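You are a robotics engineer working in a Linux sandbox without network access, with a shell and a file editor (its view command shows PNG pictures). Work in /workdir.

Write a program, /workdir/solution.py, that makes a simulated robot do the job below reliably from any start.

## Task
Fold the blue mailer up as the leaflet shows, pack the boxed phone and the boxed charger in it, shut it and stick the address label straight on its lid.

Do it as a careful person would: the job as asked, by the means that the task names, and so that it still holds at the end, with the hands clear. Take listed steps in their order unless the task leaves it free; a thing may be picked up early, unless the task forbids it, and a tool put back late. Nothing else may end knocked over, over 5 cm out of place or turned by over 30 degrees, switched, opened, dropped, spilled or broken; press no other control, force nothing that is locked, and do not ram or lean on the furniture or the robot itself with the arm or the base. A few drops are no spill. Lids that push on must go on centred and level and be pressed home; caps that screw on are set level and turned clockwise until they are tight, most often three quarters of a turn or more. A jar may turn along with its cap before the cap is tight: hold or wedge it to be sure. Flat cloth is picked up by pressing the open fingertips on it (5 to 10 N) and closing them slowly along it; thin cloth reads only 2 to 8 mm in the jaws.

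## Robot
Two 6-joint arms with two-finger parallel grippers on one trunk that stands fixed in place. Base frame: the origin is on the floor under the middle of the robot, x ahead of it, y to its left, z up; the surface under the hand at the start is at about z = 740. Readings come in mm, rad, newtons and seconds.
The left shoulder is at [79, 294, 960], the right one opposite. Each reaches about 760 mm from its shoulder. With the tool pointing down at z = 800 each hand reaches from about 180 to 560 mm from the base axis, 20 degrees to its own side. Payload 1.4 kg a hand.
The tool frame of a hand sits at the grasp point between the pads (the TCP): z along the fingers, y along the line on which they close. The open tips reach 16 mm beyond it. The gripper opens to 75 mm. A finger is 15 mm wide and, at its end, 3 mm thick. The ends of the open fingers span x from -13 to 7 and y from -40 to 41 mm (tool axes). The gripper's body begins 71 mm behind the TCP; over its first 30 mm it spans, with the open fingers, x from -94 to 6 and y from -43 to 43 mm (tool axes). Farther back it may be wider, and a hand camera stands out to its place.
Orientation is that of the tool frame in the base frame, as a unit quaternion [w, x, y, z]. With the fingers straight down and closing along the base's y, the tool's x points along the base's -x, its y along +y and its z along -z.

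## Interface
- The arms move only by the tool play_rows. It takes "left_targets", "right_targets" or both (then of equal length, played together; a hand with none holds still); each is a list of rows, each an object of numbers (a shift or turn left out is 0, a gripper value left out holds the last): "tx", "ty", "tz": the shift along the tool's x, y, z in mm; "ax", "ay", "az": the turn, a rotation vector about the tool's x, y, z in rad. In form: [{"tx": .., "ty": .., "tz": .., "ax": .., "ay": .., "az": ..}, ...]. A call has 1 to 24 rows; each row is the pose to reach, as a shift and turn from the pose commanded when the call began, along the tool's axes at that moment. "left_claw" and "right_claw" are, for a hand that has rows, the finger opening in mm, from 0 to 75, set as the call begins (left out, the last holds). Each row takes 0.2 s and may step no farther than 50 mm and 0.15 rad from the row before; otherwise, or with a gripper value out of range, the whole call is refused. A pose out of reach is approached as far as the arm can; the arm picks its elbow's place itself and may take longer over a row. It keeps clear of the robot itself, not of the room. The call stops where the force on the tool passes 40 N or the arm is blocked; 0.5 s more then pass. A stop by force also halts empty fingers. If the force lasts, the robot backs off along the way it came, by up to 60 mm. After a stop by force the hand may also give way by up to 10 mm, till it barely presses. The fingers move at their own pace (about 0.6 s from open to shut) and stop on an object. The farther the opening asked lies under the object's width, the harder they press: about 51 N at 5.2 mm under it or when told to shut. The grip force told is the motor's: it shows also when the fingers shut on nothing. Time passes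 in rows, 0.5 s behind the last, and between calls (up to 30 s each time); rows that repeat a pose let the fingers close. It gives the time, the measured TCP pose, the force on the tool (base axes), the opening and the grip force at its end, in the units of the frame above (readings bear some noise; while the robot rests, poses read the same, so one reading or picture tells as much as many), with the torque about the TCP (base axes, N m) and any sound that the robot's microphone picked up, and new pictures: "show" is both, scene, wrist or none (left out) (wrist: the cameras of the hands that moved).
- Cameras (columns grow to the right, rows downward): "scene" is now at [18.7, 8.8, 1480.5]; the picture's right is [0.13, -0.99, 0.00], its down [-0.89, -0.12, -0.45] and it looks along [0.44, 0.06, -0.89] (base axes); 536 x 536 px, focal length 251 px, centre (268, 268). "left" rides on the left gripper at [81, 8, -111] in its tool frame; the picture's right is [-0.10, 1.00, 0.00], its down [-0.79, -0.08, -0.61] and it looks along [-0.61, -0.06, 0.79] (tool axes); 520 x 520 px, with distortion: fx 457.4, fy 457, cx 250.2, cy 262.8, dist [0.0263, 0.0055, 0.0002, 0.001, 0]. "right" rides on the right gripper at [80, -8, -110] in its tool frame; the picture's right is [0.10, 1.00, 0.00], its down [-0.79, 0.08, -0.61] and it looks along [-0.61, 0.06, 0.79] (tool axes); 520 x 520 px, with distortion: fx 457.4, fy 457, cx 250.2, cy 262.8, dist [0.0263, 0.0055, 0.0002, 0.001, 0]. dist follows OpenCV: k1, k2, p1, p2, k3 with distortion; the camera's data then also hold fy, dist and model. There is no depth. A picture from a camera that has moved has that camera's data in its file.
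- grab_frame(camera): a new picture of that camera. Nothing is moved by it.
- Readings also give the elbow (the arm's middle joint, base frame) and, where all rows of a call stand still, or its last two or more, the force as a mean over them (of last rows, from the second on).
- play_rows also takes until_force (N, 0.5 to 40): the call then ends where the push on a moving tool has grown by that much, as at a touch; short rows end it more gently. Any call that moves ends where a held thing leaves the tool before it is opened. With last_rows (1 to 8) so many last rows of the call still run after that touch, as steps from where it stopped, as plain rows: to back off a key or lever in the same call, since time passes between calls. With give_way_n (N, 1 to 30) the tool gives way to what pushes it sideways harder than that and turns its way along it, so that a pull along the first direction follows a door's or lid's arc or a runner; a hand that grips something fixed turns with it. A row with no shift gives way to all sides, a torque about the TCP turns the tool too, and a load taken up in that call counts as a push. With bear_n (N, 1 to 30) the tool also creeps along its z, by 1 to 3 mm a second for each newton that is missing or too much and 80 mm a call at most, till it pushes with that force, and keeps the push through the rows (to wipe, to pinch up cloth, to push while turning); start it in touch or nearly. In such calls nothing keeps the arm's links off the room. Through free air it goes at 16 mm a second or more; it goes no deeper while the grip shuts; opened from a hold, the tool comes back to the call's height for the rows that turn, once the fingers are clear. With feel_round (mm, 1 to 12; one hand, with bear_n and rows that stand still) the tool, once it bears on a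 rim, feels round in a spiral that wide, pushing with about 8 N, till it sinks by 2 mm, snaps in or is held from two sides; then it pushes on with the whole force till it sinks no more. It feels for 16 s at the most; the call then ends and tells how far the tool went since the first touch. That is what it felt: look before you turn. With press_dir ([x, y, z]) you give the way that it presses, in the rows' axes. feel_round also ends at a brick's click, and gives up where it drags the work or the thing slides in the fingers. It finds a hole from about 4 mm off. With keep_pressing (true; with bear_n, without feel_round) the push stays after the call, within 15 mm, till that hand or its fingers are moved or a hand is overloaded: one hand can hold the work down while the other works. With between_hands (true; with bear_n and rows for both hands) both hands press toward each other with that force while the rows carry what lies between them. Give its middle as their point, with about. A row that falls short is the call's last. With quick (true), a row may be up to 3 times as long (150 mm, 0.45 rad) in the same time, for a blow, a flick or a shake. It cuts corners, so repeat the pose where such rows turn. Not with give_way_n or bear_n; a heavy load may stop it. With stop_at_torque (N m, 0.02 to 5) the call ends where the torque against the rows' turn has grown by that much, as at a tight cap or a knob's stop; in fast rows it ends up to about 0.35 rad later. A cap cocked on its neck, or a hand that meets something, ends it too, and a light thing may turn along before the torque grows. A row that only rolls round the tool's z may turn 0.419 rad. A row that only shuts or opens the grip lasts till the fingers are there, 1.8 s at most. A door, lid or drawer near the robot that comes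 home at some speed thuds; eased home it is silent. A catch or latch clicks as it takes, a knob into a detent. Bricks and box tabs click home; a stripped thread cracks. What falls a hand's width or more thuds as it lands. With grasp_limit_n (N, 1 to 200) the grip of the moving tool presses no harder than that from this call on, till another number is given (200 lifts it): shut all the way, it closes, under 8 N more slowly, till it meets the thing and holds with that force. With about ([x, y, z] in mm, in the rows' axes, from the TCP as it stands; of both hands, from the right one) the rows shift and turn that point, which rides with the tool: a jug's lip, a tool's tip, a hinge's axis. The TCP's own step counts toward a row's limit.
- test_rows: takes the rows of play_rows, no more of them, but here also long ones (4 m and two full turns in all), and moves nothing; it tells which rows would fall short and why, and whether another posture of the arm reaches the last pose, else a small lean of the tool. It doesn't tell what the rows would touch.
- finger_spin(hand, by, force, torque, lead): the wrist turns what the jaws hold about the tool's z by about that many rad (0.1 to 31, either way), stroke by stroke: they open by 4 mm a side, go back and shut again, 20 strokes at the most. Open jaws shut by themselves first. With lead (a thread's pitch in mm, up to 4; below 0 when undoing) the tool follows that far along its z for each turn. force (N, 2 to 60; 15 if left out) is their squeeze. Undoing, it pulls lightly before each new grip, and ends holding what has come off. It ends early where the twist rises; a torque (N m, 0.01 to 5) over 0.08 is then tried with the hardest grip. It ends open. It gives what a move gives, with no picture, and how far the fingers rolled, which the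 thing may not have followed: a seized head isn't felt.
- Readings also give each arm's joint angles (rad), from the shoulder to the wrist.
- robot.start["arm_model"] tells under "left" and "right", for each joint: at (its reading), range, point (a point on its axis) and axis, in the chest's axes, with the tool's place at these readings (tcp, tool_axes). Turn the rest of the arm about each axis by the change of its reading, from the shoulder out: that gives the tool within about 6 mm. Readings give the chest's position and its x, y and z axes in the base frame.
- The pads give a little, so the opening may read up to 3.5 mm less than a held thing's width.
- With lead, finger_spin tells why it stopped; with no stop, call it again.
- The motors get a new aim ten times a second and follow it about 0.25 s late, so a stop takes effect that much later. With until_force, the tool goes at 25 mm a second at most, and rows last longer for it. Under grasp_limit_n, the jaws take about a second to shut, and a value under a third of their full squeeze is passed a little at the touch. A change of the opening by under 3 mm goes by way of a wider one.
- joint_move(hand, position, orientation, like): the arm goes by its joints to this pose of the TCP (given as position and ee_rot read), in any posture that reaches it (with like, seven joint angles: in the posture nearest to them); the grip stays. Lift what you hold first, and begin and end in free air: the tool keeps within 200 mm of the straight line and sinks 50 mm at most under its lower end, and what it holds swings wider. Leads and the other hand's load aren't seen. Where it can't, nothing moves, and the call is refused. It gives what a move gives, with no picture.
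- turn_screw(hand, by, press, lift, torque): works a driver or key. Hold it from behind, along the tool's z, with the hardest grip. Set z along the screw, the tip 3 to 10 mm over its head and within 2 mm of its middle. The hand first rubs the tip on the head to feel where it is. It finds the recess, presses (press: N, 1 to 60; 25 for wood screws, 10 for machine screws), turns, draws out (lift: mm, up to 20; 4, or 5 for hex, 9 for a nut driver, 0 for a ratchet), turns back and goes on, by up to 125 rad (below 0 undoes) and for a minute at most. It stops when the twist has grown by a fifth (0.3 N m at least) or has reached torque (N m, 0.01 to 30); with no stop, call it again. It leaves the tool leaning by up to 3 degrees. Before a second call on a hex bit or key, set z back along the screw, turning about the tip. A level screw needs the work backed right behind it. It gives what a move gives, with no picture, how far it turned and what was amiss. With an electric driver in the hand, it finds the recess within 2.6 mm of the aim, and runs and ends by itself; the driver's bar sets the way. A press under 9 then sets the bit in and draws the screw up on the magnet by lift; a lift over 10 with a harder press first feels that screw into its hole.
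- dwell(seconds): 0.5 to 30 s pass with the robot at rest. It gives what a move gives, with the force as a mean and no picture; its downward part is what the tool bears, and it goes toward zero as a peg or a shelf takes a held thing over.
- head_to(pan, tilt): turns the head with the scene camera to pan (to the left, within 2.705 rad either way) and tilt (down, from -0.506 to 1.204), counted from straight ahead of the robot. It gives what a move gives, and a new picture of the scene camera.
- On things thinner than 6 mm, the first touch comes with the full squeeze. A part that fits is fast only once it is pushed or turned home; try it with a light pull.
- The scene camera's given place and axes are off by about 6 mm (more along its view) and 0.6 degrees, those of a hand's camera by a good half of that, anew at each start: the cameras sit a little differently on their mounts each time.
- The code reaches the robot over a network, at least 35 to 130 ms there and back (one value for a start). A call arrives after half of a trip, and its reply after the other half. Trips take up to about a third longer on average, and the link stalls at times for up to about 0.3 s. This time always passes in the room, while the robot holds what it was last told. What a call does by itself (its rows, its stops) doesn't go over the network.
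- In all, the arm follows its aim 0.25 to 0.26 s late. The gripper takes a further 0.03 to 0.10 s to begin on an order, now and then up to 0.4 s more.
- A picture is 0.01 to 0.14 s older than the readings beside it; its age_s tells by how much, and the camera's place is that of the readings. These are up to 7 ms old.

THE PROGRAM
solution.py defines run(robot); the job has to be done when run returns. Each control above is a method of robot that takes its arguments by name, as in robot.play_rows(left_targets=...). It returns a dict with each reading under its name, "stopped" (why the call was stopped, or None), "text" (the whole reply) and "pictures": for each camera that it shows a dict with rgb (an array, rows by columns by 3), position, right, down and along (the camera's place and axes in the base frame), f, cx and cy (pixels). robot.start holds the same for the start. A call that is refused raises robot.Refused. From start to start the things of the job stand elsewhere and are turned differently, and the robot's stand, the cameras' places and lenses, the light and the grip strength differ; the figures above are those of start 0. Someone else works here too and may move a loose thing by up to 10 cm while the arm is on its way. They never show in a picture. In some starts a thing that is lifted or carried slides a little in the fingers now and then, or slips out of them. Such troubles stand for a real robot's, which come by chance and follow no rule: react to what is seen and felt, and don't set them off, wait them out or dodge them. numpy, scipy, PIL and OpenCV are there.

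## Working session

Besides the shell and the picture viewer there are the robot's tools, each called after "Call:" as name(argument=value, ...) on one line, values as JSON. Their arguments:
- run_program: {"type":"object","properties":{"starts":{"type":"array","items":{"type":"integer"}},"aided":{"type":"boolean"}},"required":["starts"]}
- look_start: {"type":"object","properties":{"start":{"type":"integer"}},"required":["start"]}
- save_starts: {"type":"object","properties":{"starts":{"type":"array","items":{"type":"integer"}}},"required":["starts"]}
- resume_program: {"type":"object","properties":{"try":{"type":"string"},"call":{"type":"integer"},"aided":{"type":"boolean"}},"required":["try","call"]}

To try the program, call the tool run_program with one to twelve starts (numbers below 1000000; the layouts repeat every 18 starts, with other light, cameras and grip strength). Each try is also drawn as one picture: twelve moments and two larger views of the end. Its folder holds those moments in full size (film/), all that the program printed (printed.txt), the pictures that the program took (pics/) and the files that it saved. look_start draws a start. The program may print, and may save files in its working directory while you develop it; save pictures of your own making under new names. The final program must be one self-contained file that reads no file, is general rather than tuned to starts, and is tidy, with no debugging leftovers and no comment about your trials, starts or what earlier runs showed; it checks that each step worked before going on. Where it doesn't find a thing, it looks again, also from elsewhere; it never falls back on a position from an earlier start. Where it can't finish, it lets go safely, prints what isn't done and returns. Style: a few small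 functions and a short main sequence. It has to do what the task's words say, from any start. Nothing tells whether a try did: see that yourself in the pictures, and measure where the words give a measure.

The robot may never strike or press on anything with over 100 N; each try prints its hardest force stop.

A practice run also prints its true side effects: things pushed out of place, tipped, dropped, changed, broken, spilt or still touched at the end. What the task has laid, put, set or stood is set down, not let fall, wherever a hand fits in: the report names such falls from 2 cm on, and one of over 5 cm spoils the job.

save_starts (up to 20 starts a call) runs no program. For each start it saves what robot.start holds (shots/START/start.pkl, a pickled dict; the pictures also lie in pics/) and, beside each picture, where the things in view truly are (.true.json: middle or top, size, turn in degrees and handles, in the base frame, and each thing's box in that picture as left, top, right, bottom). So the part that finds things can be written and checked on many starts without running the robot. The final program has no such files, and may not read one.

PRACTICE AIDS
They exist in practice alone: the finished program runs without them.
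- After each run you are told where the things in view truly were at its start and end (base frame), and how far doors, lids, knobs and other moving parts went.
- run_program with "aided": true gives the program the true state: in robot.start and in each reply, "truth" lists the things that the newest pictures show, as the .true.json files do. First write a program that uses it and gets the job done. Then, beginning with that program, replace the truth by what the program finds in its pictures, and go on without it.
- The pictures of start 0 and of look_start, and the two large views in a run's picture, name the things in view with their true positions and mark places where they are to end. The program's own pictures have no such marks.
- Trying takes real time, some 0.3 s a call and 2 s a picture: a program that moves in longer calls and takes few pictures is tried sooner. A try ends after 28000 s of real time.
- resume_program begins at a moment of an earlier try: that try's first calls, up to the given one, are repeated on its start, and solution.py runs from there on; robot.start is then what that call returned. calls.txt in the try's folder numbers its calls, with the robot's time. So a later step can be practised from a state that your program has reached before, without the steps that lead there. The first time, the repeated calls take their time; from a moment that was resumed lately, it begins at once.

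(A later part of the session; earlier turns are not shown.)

```bash
cd /workdir && cat src/p1_arm.py
```

```text
"""Fold a mailer, pack two boxed goods in it, shut it and label it, with two soft-jointed arms.

Lengths are in mm, forces in N, joint angles in rad and all other angles in degrees.
"""
from itertools import product

import cv2
import numpy as np
from scipy.sparse.csgraph import shortest_path
from scipy.spatial.distance import cdist
from scipy.spatial.transform import Rotation

TABLE = 740.
SIDE = {'left': 1, 'right': -1}
HAND = {1: 'left', -1: 'right'}
OTHER = {'left': 'right', 'right': 'left'}
X, Y, Z = np.eye(3)
NIL = np.zeros(3)


class Trouble(Exception):
    """A step did not go as it should."""


# ---------------------------------------------------------------- frames

def spin(vector):
    return cv2.Rodrigues(np.array(vector, float))[0]


def turn(axis, degrees):
    return spin(axis * np.radians(degrees))


def frame(R=np.eye(3), p=NIL):
    T = np.eye(4)
    T[:3, :3], T[:3, 3] = R, p
    return T


def inv(T):
    return frame(T[:3, :3].T, -T[:3, :3].T @ T[:3, 3])


def apply(T, points):
    return np.asarray(points, float) @ T[:3, :3].T + T[:3, 3]


def shift(T, x=0, y=0, z=0):
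    return frame(p=[x, y, z]) @ T


def twist(v):
    return frame(spin(v[3:]), v[:3])


def untwist(T):
    return np.r_[T[:3, 3], Rotation.from_matrix(T[:3, :3]).as_rotvec()]


def blend(A, B, t):
    return frame(A[:3, :3] @ spin(untwist(inv(A) @ B)[3:] * t), A[:3, 3] + t * (B[:3, 3] - A[:3, 3]))


def gap(A, B):
    """The distance and the angle (rad) between two frames."""
    return np.linalg.norm(untwist(inv(A) @ B).reshape(2, 3), axis=1)


def on_table(x, y, yaw=0):
    return frame(turn(Z, yaw), [x, y, TABLE])


def heading(T):
    return np.degrees(np.arctan2(T[1, 0], T[0, 0]))


def tilt(yaw, to_x=0, to_y=0):
    """Fingers down with the camera looking toward yaw, then the wrist leant toward +x and toward +y."""
    return turn(X, -to_y) @ turn(Y, to_x) @ turn(Z, yaw) @ np.diag([-1., 1, -1])


def at(point, R, jaw=0):
    """The tool frame that puts the fingertips on a point, or the one tip that stands at jaw along the tool's y."""
    return frame(R, point - R @ [0, jaw, 16])


def fractions(count):
    count = int(np.ceil(count - 1e-6))
    return np.arange(1, count + 1) / count


def lookup(key, rows):
    """The other columns of a table, where its first column reads key."""
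    columns = np.array(rows, float).T
    return [np.interp(key, columns[0], column) for column in columns[1:]]


# ---------------------------------------------------------------- the arms

Q_MIN = np.array([-2.583, -1.535, .4, -1.535, .035, -2.059])
Q_MAX = np.array([3.019, 2.059, 3.054, 1.535, 3.106, 2.059])
Q_MID = np.array([.4, .6, 1.5, 1., 1.57, 0])
FLANGE = np.array([[0., 0, 1], [0, 1, 0], [-1, 0, 0]])
STIFF = np.array([80, 80, 80, 10, 10, 10]) * 1e3        # N mm / rad
DRAG = np.array([6, 16, 11, 7, 3, 8]) * 1e-3            # how far friction makes each joint lag
# The error model: joint zeros, flex under weight, gains, backlash, the arm's mount and the camera's mount.
ERROR_SPREAD = np.r_[.01, .013, .013, .055, .03, .05, 0, .001, .002, .005, .007, .004, np.full(6, .004), np.full(6, .001),
                     2.5, 1.5, 2, .003, .003, .002, 4, 4, 4, .004, .004, .003]
ERROR_MEAN = np.r_[np.zeros(6), 0, .0012, .0007, .01, .009, .0035, 0, 0, 0, 0, -.005, 0, -.0027, np.full(5, -.0007), 0, 0, -1, 0, -.016, np.zeros(7)]
# The readings are made to hold at a home pose, so wrong joint zeros show as this shift of the left arm's mount.
HOME_SHIFT = np.array([[0, 0, 0, 235, 0, 0], [284, 0, 0, 0, -162, 41], [0, 0, 0, -42, 0, 0]])
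# Balls (x, y, z, radius) that fill one finger and the rest of the hand, in the tool frame.
FINGER = np.array([[0, 1, 12, 5], [-2, 2, 2, 7], [-1, 4, -12, 8], [-18, 4, -12, 9], [-3, 6, -30, 10], [-20, 6, -30, 10],
                   [-36, 6, -31, 10], [-8, 11, -53, 15], [-32, 11, -53, 15], [-56, 11, -55, 15]], float)
PALM = np.array([[x, y, -83, 22] for x in (-12, -44, -76) for y in (-28, 0, 28)]
                + [[-45, -47, -80, 16], [-45, 47, -80, 16], [-44, 0, -125, 33], [-44, 0, -168, 36], [88, 8, -121, 24],
                   [0, 0, -124, 9], [18, 2, -124, 9], [36, 4, -124, 9], [54, 6, -124, 9]], float)


def chain(hand, q):
    """Joint points, joint axes and the tool frame at joint angles q."""
    s = SIDE[hand]
    R0 = spin(-s * q[0] * Z)
    R3 = R0 @ spin((q[1] + q[2] + q[3] - np.pi / 2) * Y)
    R4 = R3 @ spin(s * (q[4] - np.pi / 2) * Z)
    R5 = R4 @ spin(-s * q[5] * X)
    points = np.cumsum([[60, 300 * s, 960], R0 @ [20, 0, 0], R0 @ spin(q[1] * Y) @ [0, 0, 264],
                        R0 @ spin((q[1] + q[2] - np.pi / 2) * Y) @ [245, 0, 60], R3 @ [74, 0, 0], NIL], axis=0)
    axes = np.array([-s * Z, R0[:, 1], R0[:, 1], R0[:, 1], s * R3[:, 2], -s * R4[:, 0]])
    return points, axes, frame(R5 @ FLANGE, points[5] + R5 @ [166.3, 0, -44])


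def fk(hand, q):
    return chain(hand, q)[2]


def ik(hand, T):
    """Joint angles for a tool frame; where the arm is too short, those of the stretched arm."""
    s = SIDE[hand]
    wrist = apply(T, [-44, 0, -166.3]) - [60, 300 * s, 960]
    bearing = np.arctan2(wrist[1], wrist[0])
    M = spin(-bearing * Z) @ T[:3, :3] @ FLANGE.T
    yaw, pitch = np.arcsin(np.clip(M[1, 0], -1, 1)), np.arctan2(-M[0, 0], -M[2, 0]) + np.pi / 2
    N = spin(-yaw * Z) @ spin(-pitch * Y) @ M
    out, up = np.hypot(*wrist[:2]) - 20 - 74 * np.cos(pitch), wrist[2] + 74 * np.sin(pitch)
    fore = np.hypot(245, 60)
    bend = np.arccos(np.clip((out ** 2 + up ** 2 - 264 ** 2 - fore ** 2) / (2 * 264 * fore), -1, 1))
    shoulder = np.arctan2(out, up) - np.arctan2(fore * np.sin(bend), 264 + fore * np.cos(bend))
    elbow = bend + np.arctan2(60, 245)
    return np.array([-s * bearing, shoulder, elbow, pitch + np.pi / 2 - shoulder - elbow, np.pi / 2 + s * yaw,
                     -s * np.arctan2(N[2, 1], N[1, 1])])


def margin(hand, T):
    """How far the nearest joint is from its limit at this tool frame; below 0 when out of reach."""
    q = ik(hand, T)
    return min((q - Q_MIN).min(), (Q_MAX - q).min())


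def true_tool(hand, q, way, error):
    """Where the tool truly is at motor angles q, which last ran in the directions way."""
    points, axes, T = chain(hand, q)
    weight = np.zeros(6)
    spots = [*(points[1:4] + points[2:5]) / 2, apply(T, [-35, 0, -115])]
    for spot, mass, n in zip(spots, (1.4, 1., .5, .9), (2, 3, 4, 6)):
        lever = spot - points[:n]
        weight[:n] += mass * 9.81e-3 * (axes[:n, 1] * lever[:, 0] - axes[:n, 0] * lever[:, 1])
    bent = q + error[:6] + error[6:12] * weight + error[12:18] * (q - Q_MID) + error[18:24] * way
    return frame(p=points[0] + HOME_SHIFT @ error[:6] * [1, SIDE[hand], 1]) @ twist(error[24:30]) @ frame(p=-points[0]) @ fk(hand, bent)


def read_tool(reply, hand):
    return frame(Rotation.from_quat(np.roll(reply[hand + '_ee_rot'], -1)).as_matrix(), reply[hand + '_position'])


class Arm:
    """One arm: where it truly is (pose), where it shall be (goal), and the pose commanded for that (aim)."""

    def __init__(self, hand, reply):
        self.hand, self.error, self.way, self.load = hand, ERROR_MEAN, np.zeros(6), np.zeros((0, 4))
        self.read(reply)
        self.rest(read_tool(reply, hand))

    def read(self, reply):
        self.q = ik(self.hand, read_tool(reply, self.hand))
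        self.width, self.grip = reply[self.hand + '_width'], reply[self.hand + '_finger_force']

    def rest(self, aim):
        self.aim, self.goal_q, self.wrench, self.sure = aim, ik(self.hand, aim), np.zeros(6), True
        self.goal = true_tool(self.hand, self.goal_q, self.way, self.error)

    @property
    def pose(self):
        return true_tool(self.hand, self.q, self.way, self.error)

    def motors(self, T):
        q = wanted = ik(self.hand, T)
        for _ in range(3):
            q = q + wanted - ik(self.hand, true_tool(self.hand, q, self.way, self.error))
        return q

    def command(self, T, wrench):
        """The aim under which the soft joints hold the tool at T while its fingertips exert the wrench."""
        q = self.motors(T)
        self.way = np.clip(self.way + (q - self.goal_q) / 1.5e-3, -1, 1)
        self.goal, self.goal_q, self.wrench = T, q, wrench
        points, axes, tool = chain(self.hand, q)
        give = (np.cross(axes, apply(tool, 16 * Z) - points) @ wrench[:3] + axes @ wrench[3:]) / STIFF
        give /= max(1, *gap(tool, fk(self.hand, q + give)) / [92, .3])
        return fk(self.hand, np.clip(q + DRAG * self.way + give, Q_MIN + .02, Q_MAX - .02))

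    def mend(self):
        """The aim that takes out what the joints still miss of their goal."""
        miss = self.goal_q - self.q
        back = (miss * self.way < 0) & (np.abs(miss) > 2e-3)
        step = miss * ((miss * self.way > 0) | back) - 1.6 * DRAG * self.way * back
        self.way = np.where(back, -self.way, self.way)
        return fk(self.hand, np.clip(ik(self.hand, self.aim) + np.clip(step, -.04, .04), Q_MIN + .02, Q_MAX - .02))

    def balls(self, q, width):
        """Balls that fill the arm when its joints truly stand at q: fingers first, the upper arm last."""
        points, axes, T = chain(self.hand, q)
        jaw = FINGER + [0, width / 2, 0, 0]
        tool = np.vstack([jaw, jaw * [1, -1, 1, 1], self.load, PALM * [1, SIDE[self.hand], 1, 1]])
        links = np.vstack([points[4] + SIDE[self.hand] * 45 * axes[4], np.linspace(points[3], points[2], 7),
                           np.linspace(points[2], points[1], 6)[1:-1]])
        return np.vstack([np.c_[apply(T, tool[:, :3]), tool[:, 3]], np.c_[links, np.full(len(links), 40)]])

    @property
    def shape(self):
        return self.balls(ik(self.hand, self.pose), self.width)


class Rig:
    """Both arms on the robot."""

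    def __init__(self, robot):
        self.robot, self.heard = robot, ''
        self.arms = {hand: Arm(hand, robot.start) for hand in SIDE}

    def play(self, aims, **options):
        """Command a list of poses for one hand, or for each."""
        for hand, poses in aims.items():
            arm = self.arms[hand]
            options[hand + '_targets'] = [dict(zip(('tx', 'ty', 'tz', 'ax', 'ay', 'az'), untwist(inv(arm.aim) @ T).tolist())) for T in poses]
        reply = self.robot.play_rows(**options)
        self.heard += reply['text']
        short = 'out of reach' in reply['text'] and not reply['stopped']
        for hand, arm in self.arms.items():
            arm.read(reply)
            arm.aim = aims.get(hand, [arm.aim])[-1]
            if 'now the measured' in reply['text']:
                arm.rest(read_tool(reply, hand))
            elif short and hand in aims:
                arm.rest(read_tool(reply, hand))
                arm.sure = False
        if short or reply['stopped']:
            raise Trouble(reply['stopped'] or 'an arm could not reach')

    def move(self, paths, step=10, jaws=None, hold=0, settle=0, grip=200):
        """Take one hand, or both in step, through lists of (true tool frame, wrench), by at most step mm a row."""
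        arms = [self.arms[hand] for hand in paths]
        if min(margin(hand, T) for hand, path in paths.items() for T, _ in path) < -.15:
            raise Trouble('a pose lies beyond the arm')
        aims = [[arm.aim for arm in arms]]
        for ends in zip(*paths.values()):
            legs = [(arm, arm.goal, arm.wrench, *end) for arm, end in zip(arms, ends)]
            rows = max(max(1, *gap(A, B) / [step, min(.13, step / 100)], np.linalg.norm((g - f)[:3]) / 7) for _, A, f, B, g in legs)
            for t in fractions(rows):
                pairs = list(zip(aims[-1], [arm.command(blend(A, B, t), f + (g - f) * t) for arm, A, f, B, g in legs]))
                aims += [[blend(*pair, part) for pair in pairs] for part in fractions(max(max(1, *gap(*pair) / [49, .148]) for pair in pairs))]
        aims += aims[-1:] * hold
        options = {} if jaws is None else {'grasp_limit_n': float(grip), **{hand + '_claw': float(jaws) for hand in paths}}
        for k in range(1, len(aims), 24):
            self.play(dict(zip(paths, zip(*aims[k:k + 24]))), **options)
        for _ in range(settle):
            self.play({arm.hand: [arm.mend()] for arm in arms})

    def swing(self, hand, T):
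        """Go to T by the robot's own joint move, after which the commanded pose is known exactly."""
        arm = self.arms[hand]
        quaternion = np.roll(Rotation.from_matrix(T[:3, :3]).as_quat(), 1)
        before = arm.q
        arm.read(self.robot.joint_move(hand=hand, position=T[:3, 3].tolist(), orientation=quaternion.tolist()))
        arm.way = np.clip(arm.way + (arm.q - before) / 1.5e-3, -1, 1)
        arm.rest(T)
```

```bash
cd /workdir && cat src/p2_world.py
```

```text
# ---------------------------------------------------------------- the things

def blank():
    """Each panel's parent, a point of its crease, the way it runs from there, and its outline on the flat blank.

    The mailer's frame lies under the middle of its base, with x toward the lid; the card is 3 mm thick.
    """
    whole = {'base': (None, 0, 1, [(-51.6, 93.2), (51.6, 93.2)]),
             'front': ('base', -51.6, -1, [(-104.2, 3.5), (-107, 8.3), (-114.6, 10.7), (-114.6, 90), (-51.6, 90)]),
             'back': ('base', 51.6, 1, [(51.6, 90), (114.2, 90)]),
             'lid': ('back', 114.2, 1, [(114.2, 82.5), (215, 82.5)]),
             'tuck': ('lid', 215, 1, [(215, 77.3), (251, 77.3), (261, 74.3), (268, 67.3), (271, 57)])}
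    panels = {name: (parent, x * X, way * X, np.array(half + [(a, -b) for a, b in half[::-1]]))
              for name, (parent, x, way, half) in whole.items()}
    for s in (1, -1):
        for name, parent, outline in (
                ('front ear', 'front', [(-112.8, 90), (-111.5, 112), (-98, 137), (-58, 137), (-54.5, 132), (-55, 90)]),
                ('back ear', 'back', [(55, 90), (54.5, 132), (58, 137), (98, 137), (111.5, 112), (112.8, 90)]),
                ('wing', 'lid', [(116, 82.5), (120.3, 97), (127.3, 110.5), (139.5, 124), (158, 136), (188.3, 136), (207.2, 82.5)]),
                ('outer', 'base', [(-53, 93.2), (-53, 156.3), (53, 156.3), (53, 93.2)]),
                ('top', ('outer', s), [(-48.4, 156.3), (-48.2, 163), (48.2, 163), (48.4, 156.3)]),
                ('inner', ('top', s), [(-48.2, 163), (-46, 223.3), (46, 223.3), (48.2, 163)])):
            panels[name, s] = (parent, outline[0][1] * s * Y, s * Y, (np.array(outline) * [1, s])[::s])
    return panels


PANELS = blank()
BOUNDS = np.array([[[*outline.min(0), 0], [*outline.max(0), 3]] for *_, outline in PANELS.values()])
GOODS = {'phone': (128, 56, 19), 'charger': (78, 46, 20)}
LABEL, FEEDER_TOP, LID_TOP = (80, 60, 0), 75, 63.5


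def folded(angles):
    """The frame that takes each panel from the flat blank to where it is at these angles."""
    frames = {}
    for name, (parent, point, way, _) in PANELS.items():
        R, pivot = turn(way[1] * X - way[0] * Y, angles.get(name, 0)), point + 1.5 * Z
        frames[name] = frames.get(parent, np.eye(4)) @ frame(R, pivot - R @ pivot)
    return frames


def block(T, low, high, room):
    """A box, from corner low to corner high of frame T, that the arms should pass at a distance of room."""
    return inv(T @ frame(p=np.add(low, high) / 2)), np.subtract(high, low) / 2, room


def stack(blocks):
    return [np.array(column) for column in zip(*blocks)]


def clearance(blocks, balls):
    """For each of the stacked blocks, how much more room the balls leave it than is wanted."""
    frames, halves, wanted = blocks
    beyond = np.abs(frames[:, :3, :3] @ balls[:, :3].T + frames[:, :3, 3:]) - halves[:, :, None]
    return (np.linalg.norm(np.maximum(beyond, 0), axis=1) + np.minimum(beyond.max(1), 0) - balls[:, 3]).min(1) - wanted


class Thing:
    """Something on the table; its pose, once it is found, lies under its middle, with x along its length."""

    def __init__(self, name, size=None):
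        self.name, self.size, self.pose = name, size, None


class Cell(Rig):
    """The arms, and what is known of everything around them."""

    def __init__(self, robot):
        super().__init__(robot)
        self.mailer, self.label = Thing('mailer'), Thing('label', LABEL)
        self.goods = [Thing(name, size) for name, size in GOODS.items()]
        self.angles = dict.fromkeys(list(PANELS)[1:], 0.)
        self.scene_error, self.held = np.zeros(6), None
        self.corner = self.leaflet = self.front = self.feeder = self.place = None

    def blocks(self, without=None):
        base = np.eye(4)
        blocks = [block(base, [-2000, -2000, 0], [2000, 2000, TABLE], 12), block(base, [-77, -420, 815], [162, 420, 858], 14),
                  block(base, [-50, -50, 873], [50, 50, 1500], 50),
                  *(block(on_table(*self.corner, yaw), [0, -2000, 0], [500, 2000, 2000], 20) for yaw in (45, -45)),
                  block(on_table(self.leaflet, self.corner[1]) @ frame(turn(Y, 22)), [0, -250, 0], [200, 250, 260], 15)]
        blocks += [block(self.feeder, [-21, -62, -FEEDER_TOP], [105, 62, 0], 15)] * (without is not self.label)
        blocks += [block(good.pose, np.multiply(good.size, [-.5, -.5, 0]), np.multiply(good.size, [.5, .5, 1]), 12)
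                   for good in self.goods if good is not without]
        return blocks + [block(self.mailer.pose @ T, *bounds, 12) for T, bounds in zip(folded(self.angles).values(), BOUNDS)]


# ---------------------------------------------------------------- getting about

# Places to try on a way: so far back along the fingers, then so far ahead, to the hand's own side, and up.
DETOURS = ((0, 0, 0, 40), (0, 0, 0, 90), (0, 0, 0, 160), (45, 0, 0, 0), (110, 0, 0, 0), (0, 0, 90, 0), (0, -40, 0, 70),
           (30, 0, 130, 60), (30, -80, 40, 110), (30, -60, 200, 40), (60, -40, 120, 170))


class Space:
    """What one arm has to keep clear of."""

    def __init__(self, cell, hand, width, without=None):
        self.hand, self.arm, self.width = hand, cell.arms[hand], width
        self.blocks, self.other = stack(cell.blocks(without)), cell.arms[OTHER[hand]].shape

    def room(self, q):
        """The room that is left to each obstacle, beyond what is wanted, at joint angles q."""
        balls = self.arm.balls(q, self.width)
        apart = cdist(balls[:, :3], self.other[:, :3]) - balls[:, 3:] - self.other[:, 3]
        return np.r_[clearance(self.blocks, balls), apart.min() - 15, apart[2 * len(FINGER):, 2 * len(FINGER):].min() - 30]

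    def ease(self, poses, fixed=False):
        """How well the arm reaches all these poses, among all things or the fixed ones: above 0 if it does, 20 at best."""
        reach = 100 * min(margin(self.hand, T) for T in poses) - 4
        return reach - 100 if reach < 0 else min(20, reach, *(self.room(ik(self.hand, T))[:7 if fixed else None].min() + 8 for T in poses))

    def route(self, start, goal):
        """Joint angles to pass from one tool frame to another: the shortest way that leaves the most room."""
        spots = [shift(T @ frame(p=-back * Z), x, y * SIDE[self.hand], z) for T in (start, goal) for back, x, y, z in DETOURS]
        nodes = np.array([ik(self.hand, T) for T in [start, goal] + [T for T in spots if margin(self.hand, T) > .03]])
        cost, tried = 350 * cdist(nodes, nodes) + 30, set()
        while True:
            came, way = shortest_path(cost, indices=0, return_predecessors=True)[1], [1]
            while way[0]:
                way.insert(0, came[way[0]])
            new = set(zip(way, way[1:])) - tried
            if not new:
                return nodes[way]
            for a, b in new:
                cost[a, b] += 6 * sum((np.minimum(self.room(q), 0) ** 2).sum() for q in between(nodes[a], nodes[b], .055))
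            tried |= new


def between(a, b, step):
    return np.linspace(a, b, int(np.linalg.norm(b - a) / step) + 2)[1:]


def travel(cell, hand, T, jaws=None, force=NIL, without=None):
    """Take a hand to T through free air, slowly where it is tight; the jaws change where there is the most room."""
    arm = cell.arms[hand]
    if margin(hand, T) < -.05:
        raise Trouble(f'a pose lies beyond the {hand} arm')
    if not arm.sure:
        cell.swing(hand, shift(arm.aim, z=15))
    space = Space(cell, hand, max(arm.width, jaws or 0), without)
    nodes = space.route(arm.goal, T)
    joints = [nodes[0]]
    for a, b in zip(nodes, nodes[1:]):
        tight = min(space.room(q).min() for q in between(a, b, .1)) < 10
        joints += [*between(a, b, .06 if tight else .11), b]
    path = [(fk(hand, q), np.r_[force, NIL]) for q in joints[:-1]]
    change = 0 if jaws is None or abs(jaws - arm.width) < 3 else int(np.argmax([min(space.room(q).min(), 15) for q in joints[:-1]]))
    if change:
        cell.move({hand: path[:change]}, step=48)
    cell.move({hand: path[change:]}, step=48, jaws=jaws, hold=max(0, 3 + change - len(path)))


def aim_camera(hand, target, R, distance):
    """The tool frame, turned by R, whose camera has the target in plain view at this distance."""
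    return frame(R, target - R @ ([81, 8 * SIDE[hand], -111] + distance * np.array([-.45, 0, .89])))


class Hand:
    """A hand that is moved in the frame of a thing; with side -1 that frame is mirrored, left for right."""

    def __init__(self, cell, name, side=1, thing=None):
        self.cell, self.name, self.arm, self.thing = cell, name, cell.arms[name], thing or cell.mailer
        self.flip = np.diag([1., side, 1, 1])

    def world(self, T):
        return self.thing.pose @ self.flip @ T @ self.flip

    def local(self, T):
        return self.flip @ inv(self.thing.pose) @ T @ self.flip

    @property
    def pose(self):
        return self.local(self.arm.pose)

    @property
    def goal(self):
        return self.local(self.arm.goal)

    def tip(self, jaw=0):
        return apply(self.pose, [0, jaw, 16])

    def path(self, *items):
        """Poses, each alone or paired with the force (and torque) that the fingertips are to exert, in the base frame."""
        R = (self.thing.pose @ self.flip)[:3, :3]
        pairs = [item if isinstance(item, tuple) else (item, NIL) for item in items]
        return [(self.world(T), np.r_[R @ push[:3], self.flip[1, 1] * R @ np.r_[push, NIL][3:6]]) for T, push in pairs]

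    def go(self, *items, **options):
        self.cell.move({self.name: self.path(*items)}, **options)

    def travel(self, T, jaws=None, **options):
        travel(self.cell, self.name, self.world(T), jaws, **options)

    def press(self, T, push, jaws, within=6):
        """Set the fingertips down at T, again if they land too far off, and bear on them."""
        push = np.array(push, float)
        self.travel(shift(T, z=25), jaws)
        for _ in range(3):
            self.go(shift(T, z=6), step=10, settle=1)
            self.go(shift(T, z=-1), (shift(T, z=-1), .15 * push), (T, .4 * push), (T, push), step=3.5)
            miss = (self.tip() - apply(T, 16 * Z))[:2]
            if np.linalg.norm(miss) < within:
                break
            self.go(T, shift(T, z=12), step=6)
        else:
            self.go(shift(T, z=-1), (T, .4 * push), (T, push), step=3.5)

    def lift(self, height=15, **options):
        self.go(self.pose, shift(self.pose, z=height), **options)

    def follow(self, T, push, tries=3, **options):
        """Move to T against springy card, pushing harder for what the tips still miss; returns the push."""
        for _ in range(tries):
            self.go((T, push), step=8, **options)
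            miss, options = apply(T, 16 * Z) - self.tip(), {}
            if np.linalg.norm(miss) < 2.2:
                break
            push = push + miss * [.22, .22, .4]
            push /= max(1, np.linalg.norm(push) / 12)
        return push
```

```bash
cd /workdir && cat src/p3_see.py
```

```text
# ---------------------------------------------------------------- pictures

def camera_frame(picture):
    axes = np.transpose([picture['right'], picture['down'], picture['along']])
    return frame(Rotation.from_matrix(axes).as_matrix(), picture['position'])


def project(picture, points):
    """The pixels of points that are given in the camera's frame."""
    flat = points[..., :2] / np.maximum(points[..., 2:], 1)
    r2 = np.minimum((flat ** 2).sum(-1, keepdims=True), 4)
    k1, k2, p1, p2, k3 = picture.get('dist', np.zeros(5))
    bent = flat * (1 + r2 * (k1 + r2 * (k2 + r2 * k3)) + 2 * flat @ [[p2], [p1]]) + r2 * [p2, p1]
    return bent * [picture['f'], picture.get('fy', picture['f'])] + [picture['cx'], picture['cy']]


def sample(image, pixels):
    return cv2.remap(image, pixels.astype(np.float32), None, cv2.INTER_LINEAR)


def hues(rgb):
    """How blue and how green each pixel is, whatever its brightness."""
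    red, green, blue = np.moveaxis(np.log(rgb + 3), -1, 0)
    return blue - red, green - (blue + red) / 2


def table_tint(picture):
    """The hues that the table has in this camera."""
    grid = np.stack(np.meshgrid(np.arange(150, 700, 8), np.arange(-450, 450, 8), TABLE), -1)[:, :, 0]
    blue, green = hues(sample(picture['rgb'].astype(np.float32), project(picture, apply(inv(camera_frame(picture)), grid))))
    tan = (np.abs(blue + .6) < .25) & (np.abs(green - .07) < .12)
    return (np.median(blue[tan]), np.median(green[tan])) if tan.sum() > 50 else (-.58, .07)


def outline_points():
    """Points round both faces of every panel: the panel, the point, its outward normal, and whose crease it lies on (or 0)."""
    rows = []
    for k, (name, (*_, outline)) in enumerate(PANELS.items()):
        for a, b in zip(outline, np.roll(outline, -1, 0)):
            length = np.linalg.norm(b - a)
            crease = sum(j for j, (other, (parent, point, way, _)) in enumerate(PANELS.items())
                         if name in (other, parent) and np.abs((np.array([a, b]) - point[:2]) @ way[:2]).max() < .1)
            count = round(length / 6)
            rows += [(k, np.r_[a + (b - a) * (i + .5) / count, z], np.r_[a[1] - b[1], b[0] - a[0], 0] / length, crease)
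                     for i in range(count) for z in (0, 3)]
    return map(np.array, zip(*rows))


EDGE_PANEL, EDGE_POINT, EDGE_NORMAL, EDGE_CREASE = outline_points()


def panel_frames(angles):
    return np.array(list(folded(angles).values()))


def carried(frames, points):
    return np.einsum('nij,nj->ni', frames[:, :3, :3], points) + frames[:, :3, 3]


def visible_edges(frames, angles, eye):
    """Which outline points an eye sees, the way in which the blue ends at each, and how plain that edge should be."""
    back = np.linalg.inv(frames)
    eyes = back[:, :3, :3] @ eye + back[:, :3, 3]
    sight = eyes[EDGE_PANEL] - EDGE_POINT
    sight /= np.linalg.norm(sight, axis=1, keepdims=True)
    face, free = Z * np.sign(EDGE_POINT[:, 2:] - 1.5), EDGE_CREASE == 0
    facing, cut = (sight * face).sum(1) > .2, free & ((sight * EDGE_NORMAL).sum(1) > .4)
    bent = np.r_[90, [angles[name] for name in list(PANELS)[1:]]][EDGE_CREASE] > 25
    seen = np.flatnonzero(bent & (facing | cut))
    local = back[:, :3, :3] @ carried(frames[EDGE_PANEL[seen]], EDGE_POINT[seen]).T + back[:, :3, 3:]
    t = (1.5 - local[:, 2]) / (eyes[:, 2:] - local[:, 2] + 1e-9)
    hit = (local + t[:, None] * (eyes[:, :, None] - local))[:, :2]
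    crossed = ((hit > BOUNDS[:, 0, :2, None] - 1) & (hit < BOUNDS[:, 1, :2, None] + 1)).all(1)
    crossed[EDGE_PANEL[seen], np.arange(len(seen))] = False
    hidden, backed = (crossed & (t > .008) & (t < 1)).any(0), (crossed & (t < .008)).any(0)
    plain = np.where(facing[seen], cut[seen] | free[seen] & ~backed, backed)
    return seen[~hidden], np.where(facing[:, None], EDGE_NORMAL, -face)[seen][~hidden], .1 + .9 * plain[~hidden]


class View:
    """A new picture, sorted by colour, with what it takes to tell where its camera truly was."""

    def __init__(self, cell, name):
        self.name, self.picture = name, cell.robot.grab_frame(camera=name)['pictures'][name]
        self.given, start = camera_frame(self.picture), cell.robot.start
        if name in SIDE:
            self.mount = inv(read_tool(start, name)) @ camera_frame(start['pictures'][name])
            self.q, self.way = ik(name, self.given @ inv(self.mount)), cell.arms[name].way
        self.camera = self.placed(cell.arms[name].error if name in SIDE else cell.scene_error)
        self.sort(*table_tint(start['pictures'][name]))

    def placed(self, error):
        if self.name in SIDE:
            return true_tool(self.name, self.q, self.way, error) @ twist(error[-6:]) @ self.mount
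        return self.given @ twist(error)

    def sort(self, table_blue, table_green):
        rgb = cv2.GaussianBlur(self.picture['rgb'].astype(np.float32), (0, 0), .7)
        blue, green = hues(rgb)
        blue, green, light = blue - table_blue, green - table_green, rgb.mean(-1)
        self.table = np.float32((np.abs(blue) < .2) & (np.abs(green) < .1))
        self.card, self.green, self.orange = np.float32([blue > .85, (green > .11) & (blue < .9), blue < -.4])
        grey = (blue > .25) & (blue < .85) & (green < .11)
        self.white = np.float32(grey & (light > np.percentile(light[self.table > 0], 60) if self.table.any() else 0))
        dark = cv2.morphologyEx(np.float32(grey) - self.white, cv2.MORPH_OPEN, np.ones((4, 4)))
        self.arm = cv2.dilate(dark, np.ones((5, 5)))
        excess = rgb[..., 2] - rgb[..., 0] * np.exp(table_blue + .55)
        self.blue = np.float32(np.maximum(excess, excess / 5))

    def plan(self, image, T, count, grain):
        """An image laid out on the x-y plane of frame T, count points either way from its origin."""
        grid = np.stack([*np.mgrid[-count:count + 1, -count:count + 1][::-1] * grain, np.zeros((2 * count + 1,) * 2)], -1)
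        return sample(image, project(self.picture, apply(inv(self.camera) @ T, grid)))

    def match(self, image, solids, guess, reach, turns, grain):
        """The pose near guess at which some convex solids best cover what is positive in an image, and how well (up to 1)."""
        eye, rim = apply(inv(guess), self.camera[:3, 3]), int(np.ceil(8 / grain))
        shadows = [[(eye + (points - eye) * eye[2] / (eye[2] - points[:, 2:]))[:, :2] / grain
                    for points in (solid @ turn(Z, yaw).T for solid in solids)] for yaw in turns]
        half, steps = int(max(np.abs(np.vstack(shadow)).max() for shadow in shadows)) + rim + 1, int(reach / grain)
        plan, best = self.plan(image, guess, half + steps, grain), []
        for yaw, shadow in zip(turns, shadows):
            shape = np.zeros((2 * half + 1,) * 2, np.float32)
            for points in shadow:
                cv2.fillConvexPoly(shape, cv2.convexHull(np.int32((points + half) * 16)), 1, shift=4)
            shape = 2 * shape - cv2.dilate(shape, np.ones((2 * rim + 1,) * 2))
            _, score, _, spot = cv2.minMaxLoc(cv2.matchTemplate(plan, shape / np.abs(shape).sum(), cv2.TM_CCORR))
            best.append((guess @ frame(turn(Z, yaw), [*(np.array(spot) - steps) * grain, 0]), score))
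        return max(best, key=lambda option: option[1])

    def edges(self, T, angles, reach):
        """Seek the card's edges within reach pixels of where they are with the mailer at T, in the camera's frame."""
        frames = panel_frames(angles)
        seen, away, plain = visible_edges(frames, angles, inv(T)[:3, 3])
        spot, outward, onward = (project(self.picture, carried((T @ frames)[EDGE_PANEL[seen]], EDGE_POINT[seen] + step))
                                 for step in (NIL, away, np.cross(EDGE_NORMAL[seen], Z)))
        across = (onward - spot)[:, ::-1] * [1, -1]
        across *= np.sign((across * (outward - spot)).sum(1, keepdims=True)) / (np.linalg.norm(across, axis=1, keepdims=True) + 1e-9)
        keep = np.flatnonzero(((spot > 4) & (spot < len(self.blue) - 5)).all(1))
        if not len(keep):
            return Edges(self, seen[keep], spot[keep], across[keep], 0)
        offsets = np.arange(-reach - 2, reach + 3)
        line = spot[keep, None] + across[keep, None] * offsets[:, None]
        blue, card, arm = (sample(image, line) for image in (self.blue, self.card, self.arm))
        drop = blue[:, :-2] - blue[:, 2:]
        strength = np.maximum(drop, -drop / 2)[:, 1:-1] / (np.maximum(blue[:, :-4], blue[:, 4:]).clip(0) + 10)
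        strength *= (card[:, :-4] > .5) & (arm[:, 2:-2] < .5) & (np.abs(drop[:, 1:-1]) >= np.abs([drop[:, :-2], drop[:, 2:]]).max(0))
        rows, peak = np.arange(len(keep)), (strength * (1 - np.abs(offsets[2:-2]) / (2 * reach + 1))).argmax(1)
        before, top, after = (drop[rows, peak + k] for k in range(3))
        offset = peak - reach + np.clip((after - before) / (2 * (2 * top - before - after) + 1e-9), -.5, .5)
        found = strength[rows, peak] > .15
        support = plain[keep] @ (np.minimum(strength[rows, peak] / .4, 1) - .45 * (arm[:, reach + 2] < .5))
        pixels = spot[keep] + across[keep] * offset[:, None]
        return Edges(self, seen[keep][found], pixels[found], across[keep][found], support)


class Edges:
    """Outline points of the mailer, and the lines in one view on which they were found."""

    def __init__(self, view, seen, pixels, across, support):
        self.view, self.panels, self.points = view, EDGE_PANEL[seen], EDGE_POINT[seen]
        self.pixels, self.across, self.support = pixels, across, support

    def misses(self, frames):
        """By how many pixels the points miss their lines, with the panels at these frames before the camera."""
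        return ((project(self.view.picture, carried(frames[self.panels], self.points)) - self.pixels) * self.across).sum(1)


def improve(misses, x, spread, weight, scale):
    """One robust Gauss-Newton step on x, which is expected to lie within spread of zero."""
    miss, step = misses(x), np.zeros(len(x))
    slopes = np.array([(misses(x + nudge) - miss) / .01 for nudge in np.diag(.01 * spread)])
    for _ in range(6):
        weighted = slopes * weight / (1 + ((miss + step @ slopes) / scale) ** 2)
        step = -np.linalg.solve(weighted @ slopes.T + np.eye(len(x)), weighted @ miss + x / spread)
    return x + step * spread


# ---------------------------------------------------------------- finding things

CAMERA_SPREAD = np.array([1, 1, 1, .002, .002, .002])


def panel_solids(angles):
    return [apply(T, np.c_[outline, np.full(len(outline), 2)]) for T, (*_, outline) in zip(folded(angles).values(), PANELS.values())]


def match_mailer(view, angles, guess, reach, turns):
    return view.match(view.card - view.table, panel_solids(angles), guess, reach, turns, 4)


def match_thing(view, thing, guess, reach, turns, grain):
    image = {'phone': view.green + view.white / 2 - view.table - view.card,
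             'charger': view.white + view.orange - view.green - view.table - view.card,
             'label': 2 * cv2.morphologyEx(view.white, cv2.MORPH_CLOSE, np.ones((3, 3))) - 1}[thing.name]
    corners = np.array([[x, y, z] for x in (-.5, .5) for y in (-.5, .5) for z in (0, 1)]) * thing.size
    return view.match(image, [corners], guess, reach, turns, grain)


def find_thing(view, thing, guess, reach, turned):
    """The pose of a good or the label within reach of a guess, and how well it fits."""
    pose, _ = match_thing(view, thing, guess, reach, range(-turned, turned + 1, 10), 4)
    pose, _ = match_thing(view, thing, pose, 12, range(-12, 13, 3), 2)
    return match_thing(view, thing, pose, 4, range(-3, 4), 1 if view.name == 'scene' else .5)


def find_closely(cell, thing, hand):
    """Find a thing anew with a hand's camera; returns how far it lies from where it was thought to be."""
    pose, score = find_thing(View(cell, hand), thing, thing.pose, 130, 40)
    if score < .4:
        raise Trouble(f'the {thing.name} is not where it was')
    moved, thing.pose = gap(pose, thing.pose) @ [1, 60], pose
    return moved


def find_room(cell, view):
    """Measure the table's corner, its front edge and the foot of the leaflet that stands across the corner."""
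    middle = on_table(*cell.mailer.pose[:2, 3])
    plan = view.plan(view.table + view.card, middle, 130, 5) > .5
    plan = cv2.morphologyEx(cv2.morphologyEx(np.uint8(plan), cv2.MORPH_CLOSE, np.ones((3, 3))), cv2.MORPH_OPEN, np.ones((7, 7)))
    parts = cv2.connectedComponents(plan)[1]
    y, x = (np.array(np.nonzero(parts == parts[130, 130])) - 130) * 5 + middle[1::-1, 3:]
    left, right = np.percentile(x + y, 99.8), np.percentile(x - y, 99.8)
    cell.corner, cell.front = ((left + right) / 2, (left - right) / 2), np.percentile(x, 1)
    cell.leaflet = np.median([x[np.abs(y - cell.corner[1] - side) < 10].max() for side in range(-100, 101, 20)])


def track(cell, views, doubt=()):
    """The mailer's pose and angles that fit the views best; the angles in doubt are sought over their whole range."""
    def state(x):
        pose = start @ frame(turn(Z, x[2]), [*x[:2], 0])
        cameras = [inv(view.camera @ twist(nudge)) @ pose for view, nudge in zip(views, x[len(own):].reshape(-1, 6))]
        return pose, {name: angle + change for (name, angle), change in zip(angles.items(), x[3:])}, cameras

    def seek(x, reach, changes={}):
        _, now, cameras = state(x)
        return [view.edges(T, {**now, **changes}, reach if view.name == 'scene' else 3 * reach - 2) for view, T in zip(views, cameras)]

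    def misses(x, edges):
        _, now, cameras = state(x)
        frames = panel_frames(now)
        return np.concatenate([found.misses(T @ frames) for found, T in zip(edges, cameras)])

    def refine(x, reaches):
        for reach in reaches:
            edges = seek(x, reach)
            x = improve(lambda x: misses(x, edges), x, spread, .3, reach / 2)
        return x

    angles = dict(cell.angles)
    start = match_mailer(views[0], angles, cell.mailer.pose, 120, range(-40, 41, 4))[0]
    own = [10, 10, 3] + [10 if name in doubt else 3 if angle else .01 for name, angle in angles.items()]
    spread = np.r_[own, np.tile(CAMERA_SPREAD, len(views))]
    x = refine(0 * spread, (4, 3))
    for k, name in enumerate(angles, 3):
        if name in doubt:
            angles[name], x[k] = max(range(-15, 125, 5), key=lambda angle: sum(found.support for found in seek(x, 2, {name: angle}))), 0
    pose, angles, _ = state(refine(x, (3, 2, 2)))
    return pose, {name: round(angle, 1) for name, angle in angles.items()}


def stand_by(cell, hand):
    """Take a hand to where its camera sees the mailer from the side, out of the other hand's way."""
    s, target, space = SIDE[hand], cell.mailer.pose[:3, 3] + [15, 0, 45], Space(cell, hand, 75)
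    options = sorted(((yaw, to_x, to_y, far) for yaw in (-95, -80, -65, -45, -20, 10) for to_x in (0, -15, -30) for to_y in (22, 10, -5)
                      for far in (420, 360, 300)), key=lambda option: np.abs(np.subtract(option, (-95, 0, 22, 420))) @ [1, 1, 2, 1])
    poses = (aim_camera(hand, target, tilt(yaw * s, to_x, to_y * s), far) for yaw, to_x, to_y, far in options)
    T = next((T for T in poses if space.ease([T]) > 8), cell.arms[hand].goal)
    if gap(T, cell.arms[hand].goal)[0] > 15 or cell.arms[hand].width < 70:
        travel(cell, hand, T, 75)


def look(cell, doubt=()):
    """Find the mailer and its angles anew, with the head's camera and those of the free hands."""
    free = [hand for hand in SIDE if not cell.held or hand != cell.held[0]]
    for hand in sorted(free, key=lambda hand: cell.arms[hand].goal[2, 3]):
        stand_by(cell, hand)
    cell.mailer.pose, cell.angles = track(cell, [View(cell, name) for name in ['scene', *free]], doubt)


def approach(hand, T, jaws):
    """Go to a pose near a thing, and make sure that nobody has moved the thing meanwhile."""
    cell, before = hand.cell, hand.thing.pose
    hand.travel(T, jaws)
    if hand.thing is cell.mailer and not cell.held:
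        pose = track(cell, [View(cell, 'scene'), View(cell, hand.name)])[0]
        if gap(pose, before) @ [1, 100] > 10:
            cell.mailer.pose = pose
            raise Trouble('the mailer has moved')


# ---------------------------------------------------------------- calibration

def calibration_poses(cell, hand, count=10):
    """Poses of a hand over the working place, as unlike as can be, from which its camera sees much of the flat blank."""
    start, s, chance = cell.robot.start, SIDE[hand], np.random.default_rng(0)
    mount, space = inv(read_tool(start, hand)) @ camera_frame(start['pictures'][hand]), Space(cell, hand, 75)
    outline, good = apply(cell.mailer.pose, EDGE_POINT[EDGE_CREASE == 0][::2]), []
    for yaw, to_x, to_y, x, y, z in chance.uniform([-100, -30, -15, -100, -100, 70], [100, 20, 45, 100, 200, 190], (700, 6)):
        T = at(apply(cell.place, [x, y * s, z]), tilt(yaw * s, to_x, to_y * s))
        u, v = project(start['pictures'][hand], apply(inv(T @ mount), outline)).T
        shown = ((np.abs(u - 260) < np.where(v < 190, 240, 90)) & (v > 20) & (v < 390)).sum()
        if shown > 50 and margin(hand, T) > .15 and space.room(ik(hand, T)).min() > 20:
            good.append((shown, T))
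    poses = [T for _, T in sorted(good, key=lambda option: -option[0])[:max(40, len(good) // 2)]]
    joints, chosen = np.array([ik(hand, T) for T in poses]) * [2, 2, 2, 1.5, 1.5, 1], [0]
    while len(chosen) < count:
        chosen.append(cdist(joints, joints[chosen]).min(1).argmax())
    return sorted((poses[k] for k in chosen), key=lambda T: ik(hand, T)[5])


def settle_view(view, T, reaches):
    """Move one view's camera until the flat blank's outline fits; returns the edges and their median miss."""
    flat, x = dict.fromkeys(PANELS, 0), np.zeros(6)
    frames = panel_frames(flat)
    for reach in reaches:
        edges = view.edges(twist(x) @ T, flat, reach)
        x = improve(lambda x: edges.misses(twist(x) @ T @ frames), x, 20 * CAMERA_SPREAD, .2, max(1, reach / 4))
    return edges, np.median(np.abs(np.r_[edges.misses(twist(x) @ T @ frames), 9]))


def calibrate(cell, views):
    """Fit the arms' errors, the head camera's and the blank's pose to views of the flat blank."""
    def state(x):
        errors = dict(zip(('left', 'right', 'scene', 'blank'), np.split(x, np.cumsum([len(ERROR_SPREAD)] * 2 + [6]))))
        errors.update({hand: errors[hand] + ERROR_MEAN for hand in SIDE})
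        return errors, start @ frame(turn(Z, x[-1]), [*x[-3:-1], 0])

    def misses(x):
        errors, pose = state(x)
        return np.concatenate([found.misses(inv(found.view.placed(errors[found.view.name])) @ pose @ frames) for found in edges])

    start, frames = cell.mailer.pose, panel_frames({})
    spread = np.r_[ERROR_SPREAD, ERROR_SPREAD, 4, 4, 6, .008, .008, .008, 10, 10, 2] + 1e-9
    x = 0 * spread
    fits = [settle_view(view, inv(view.camera) @ match_mailer(view, {}, start, 60, range(-9, 10, 3))[0],
                        (3, 2, 2) if view.name == 'scene' else (20, 12, 8, 5, 3)) for view in views]
    for scales in ((30, 6, 2), (1.5, 1)):
        edges = [found for found, miss in fits if miss < .6 and len(found.pixels) > 30]
        weight = np.concatenate([np.full(len(found.pixels), (30 if found.view.name == 'scene' else 8) / len(found.pixels)) for found in edges])
        for scale in scales:
            x = improve(misses, x, spread, weight, scale)
        errors, pose = state(x)
        fits = [settle_view(view, inv(view.placed(errors[view.name])) @ pose, (2, 2) if view.name == 'scene' else (6, 3, 3)) for view in views]
    cell.mailer.pose, cell.scene_error = pose, errors['scene']
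    for hand, arm in cell.arms.items():
        arm.error = errors[hand]
        arm.goal = true_tool(hand, arm.goal_q, arm.way, arm.error)
    return np.median(np.abs(misses(x))), len(edges)
```

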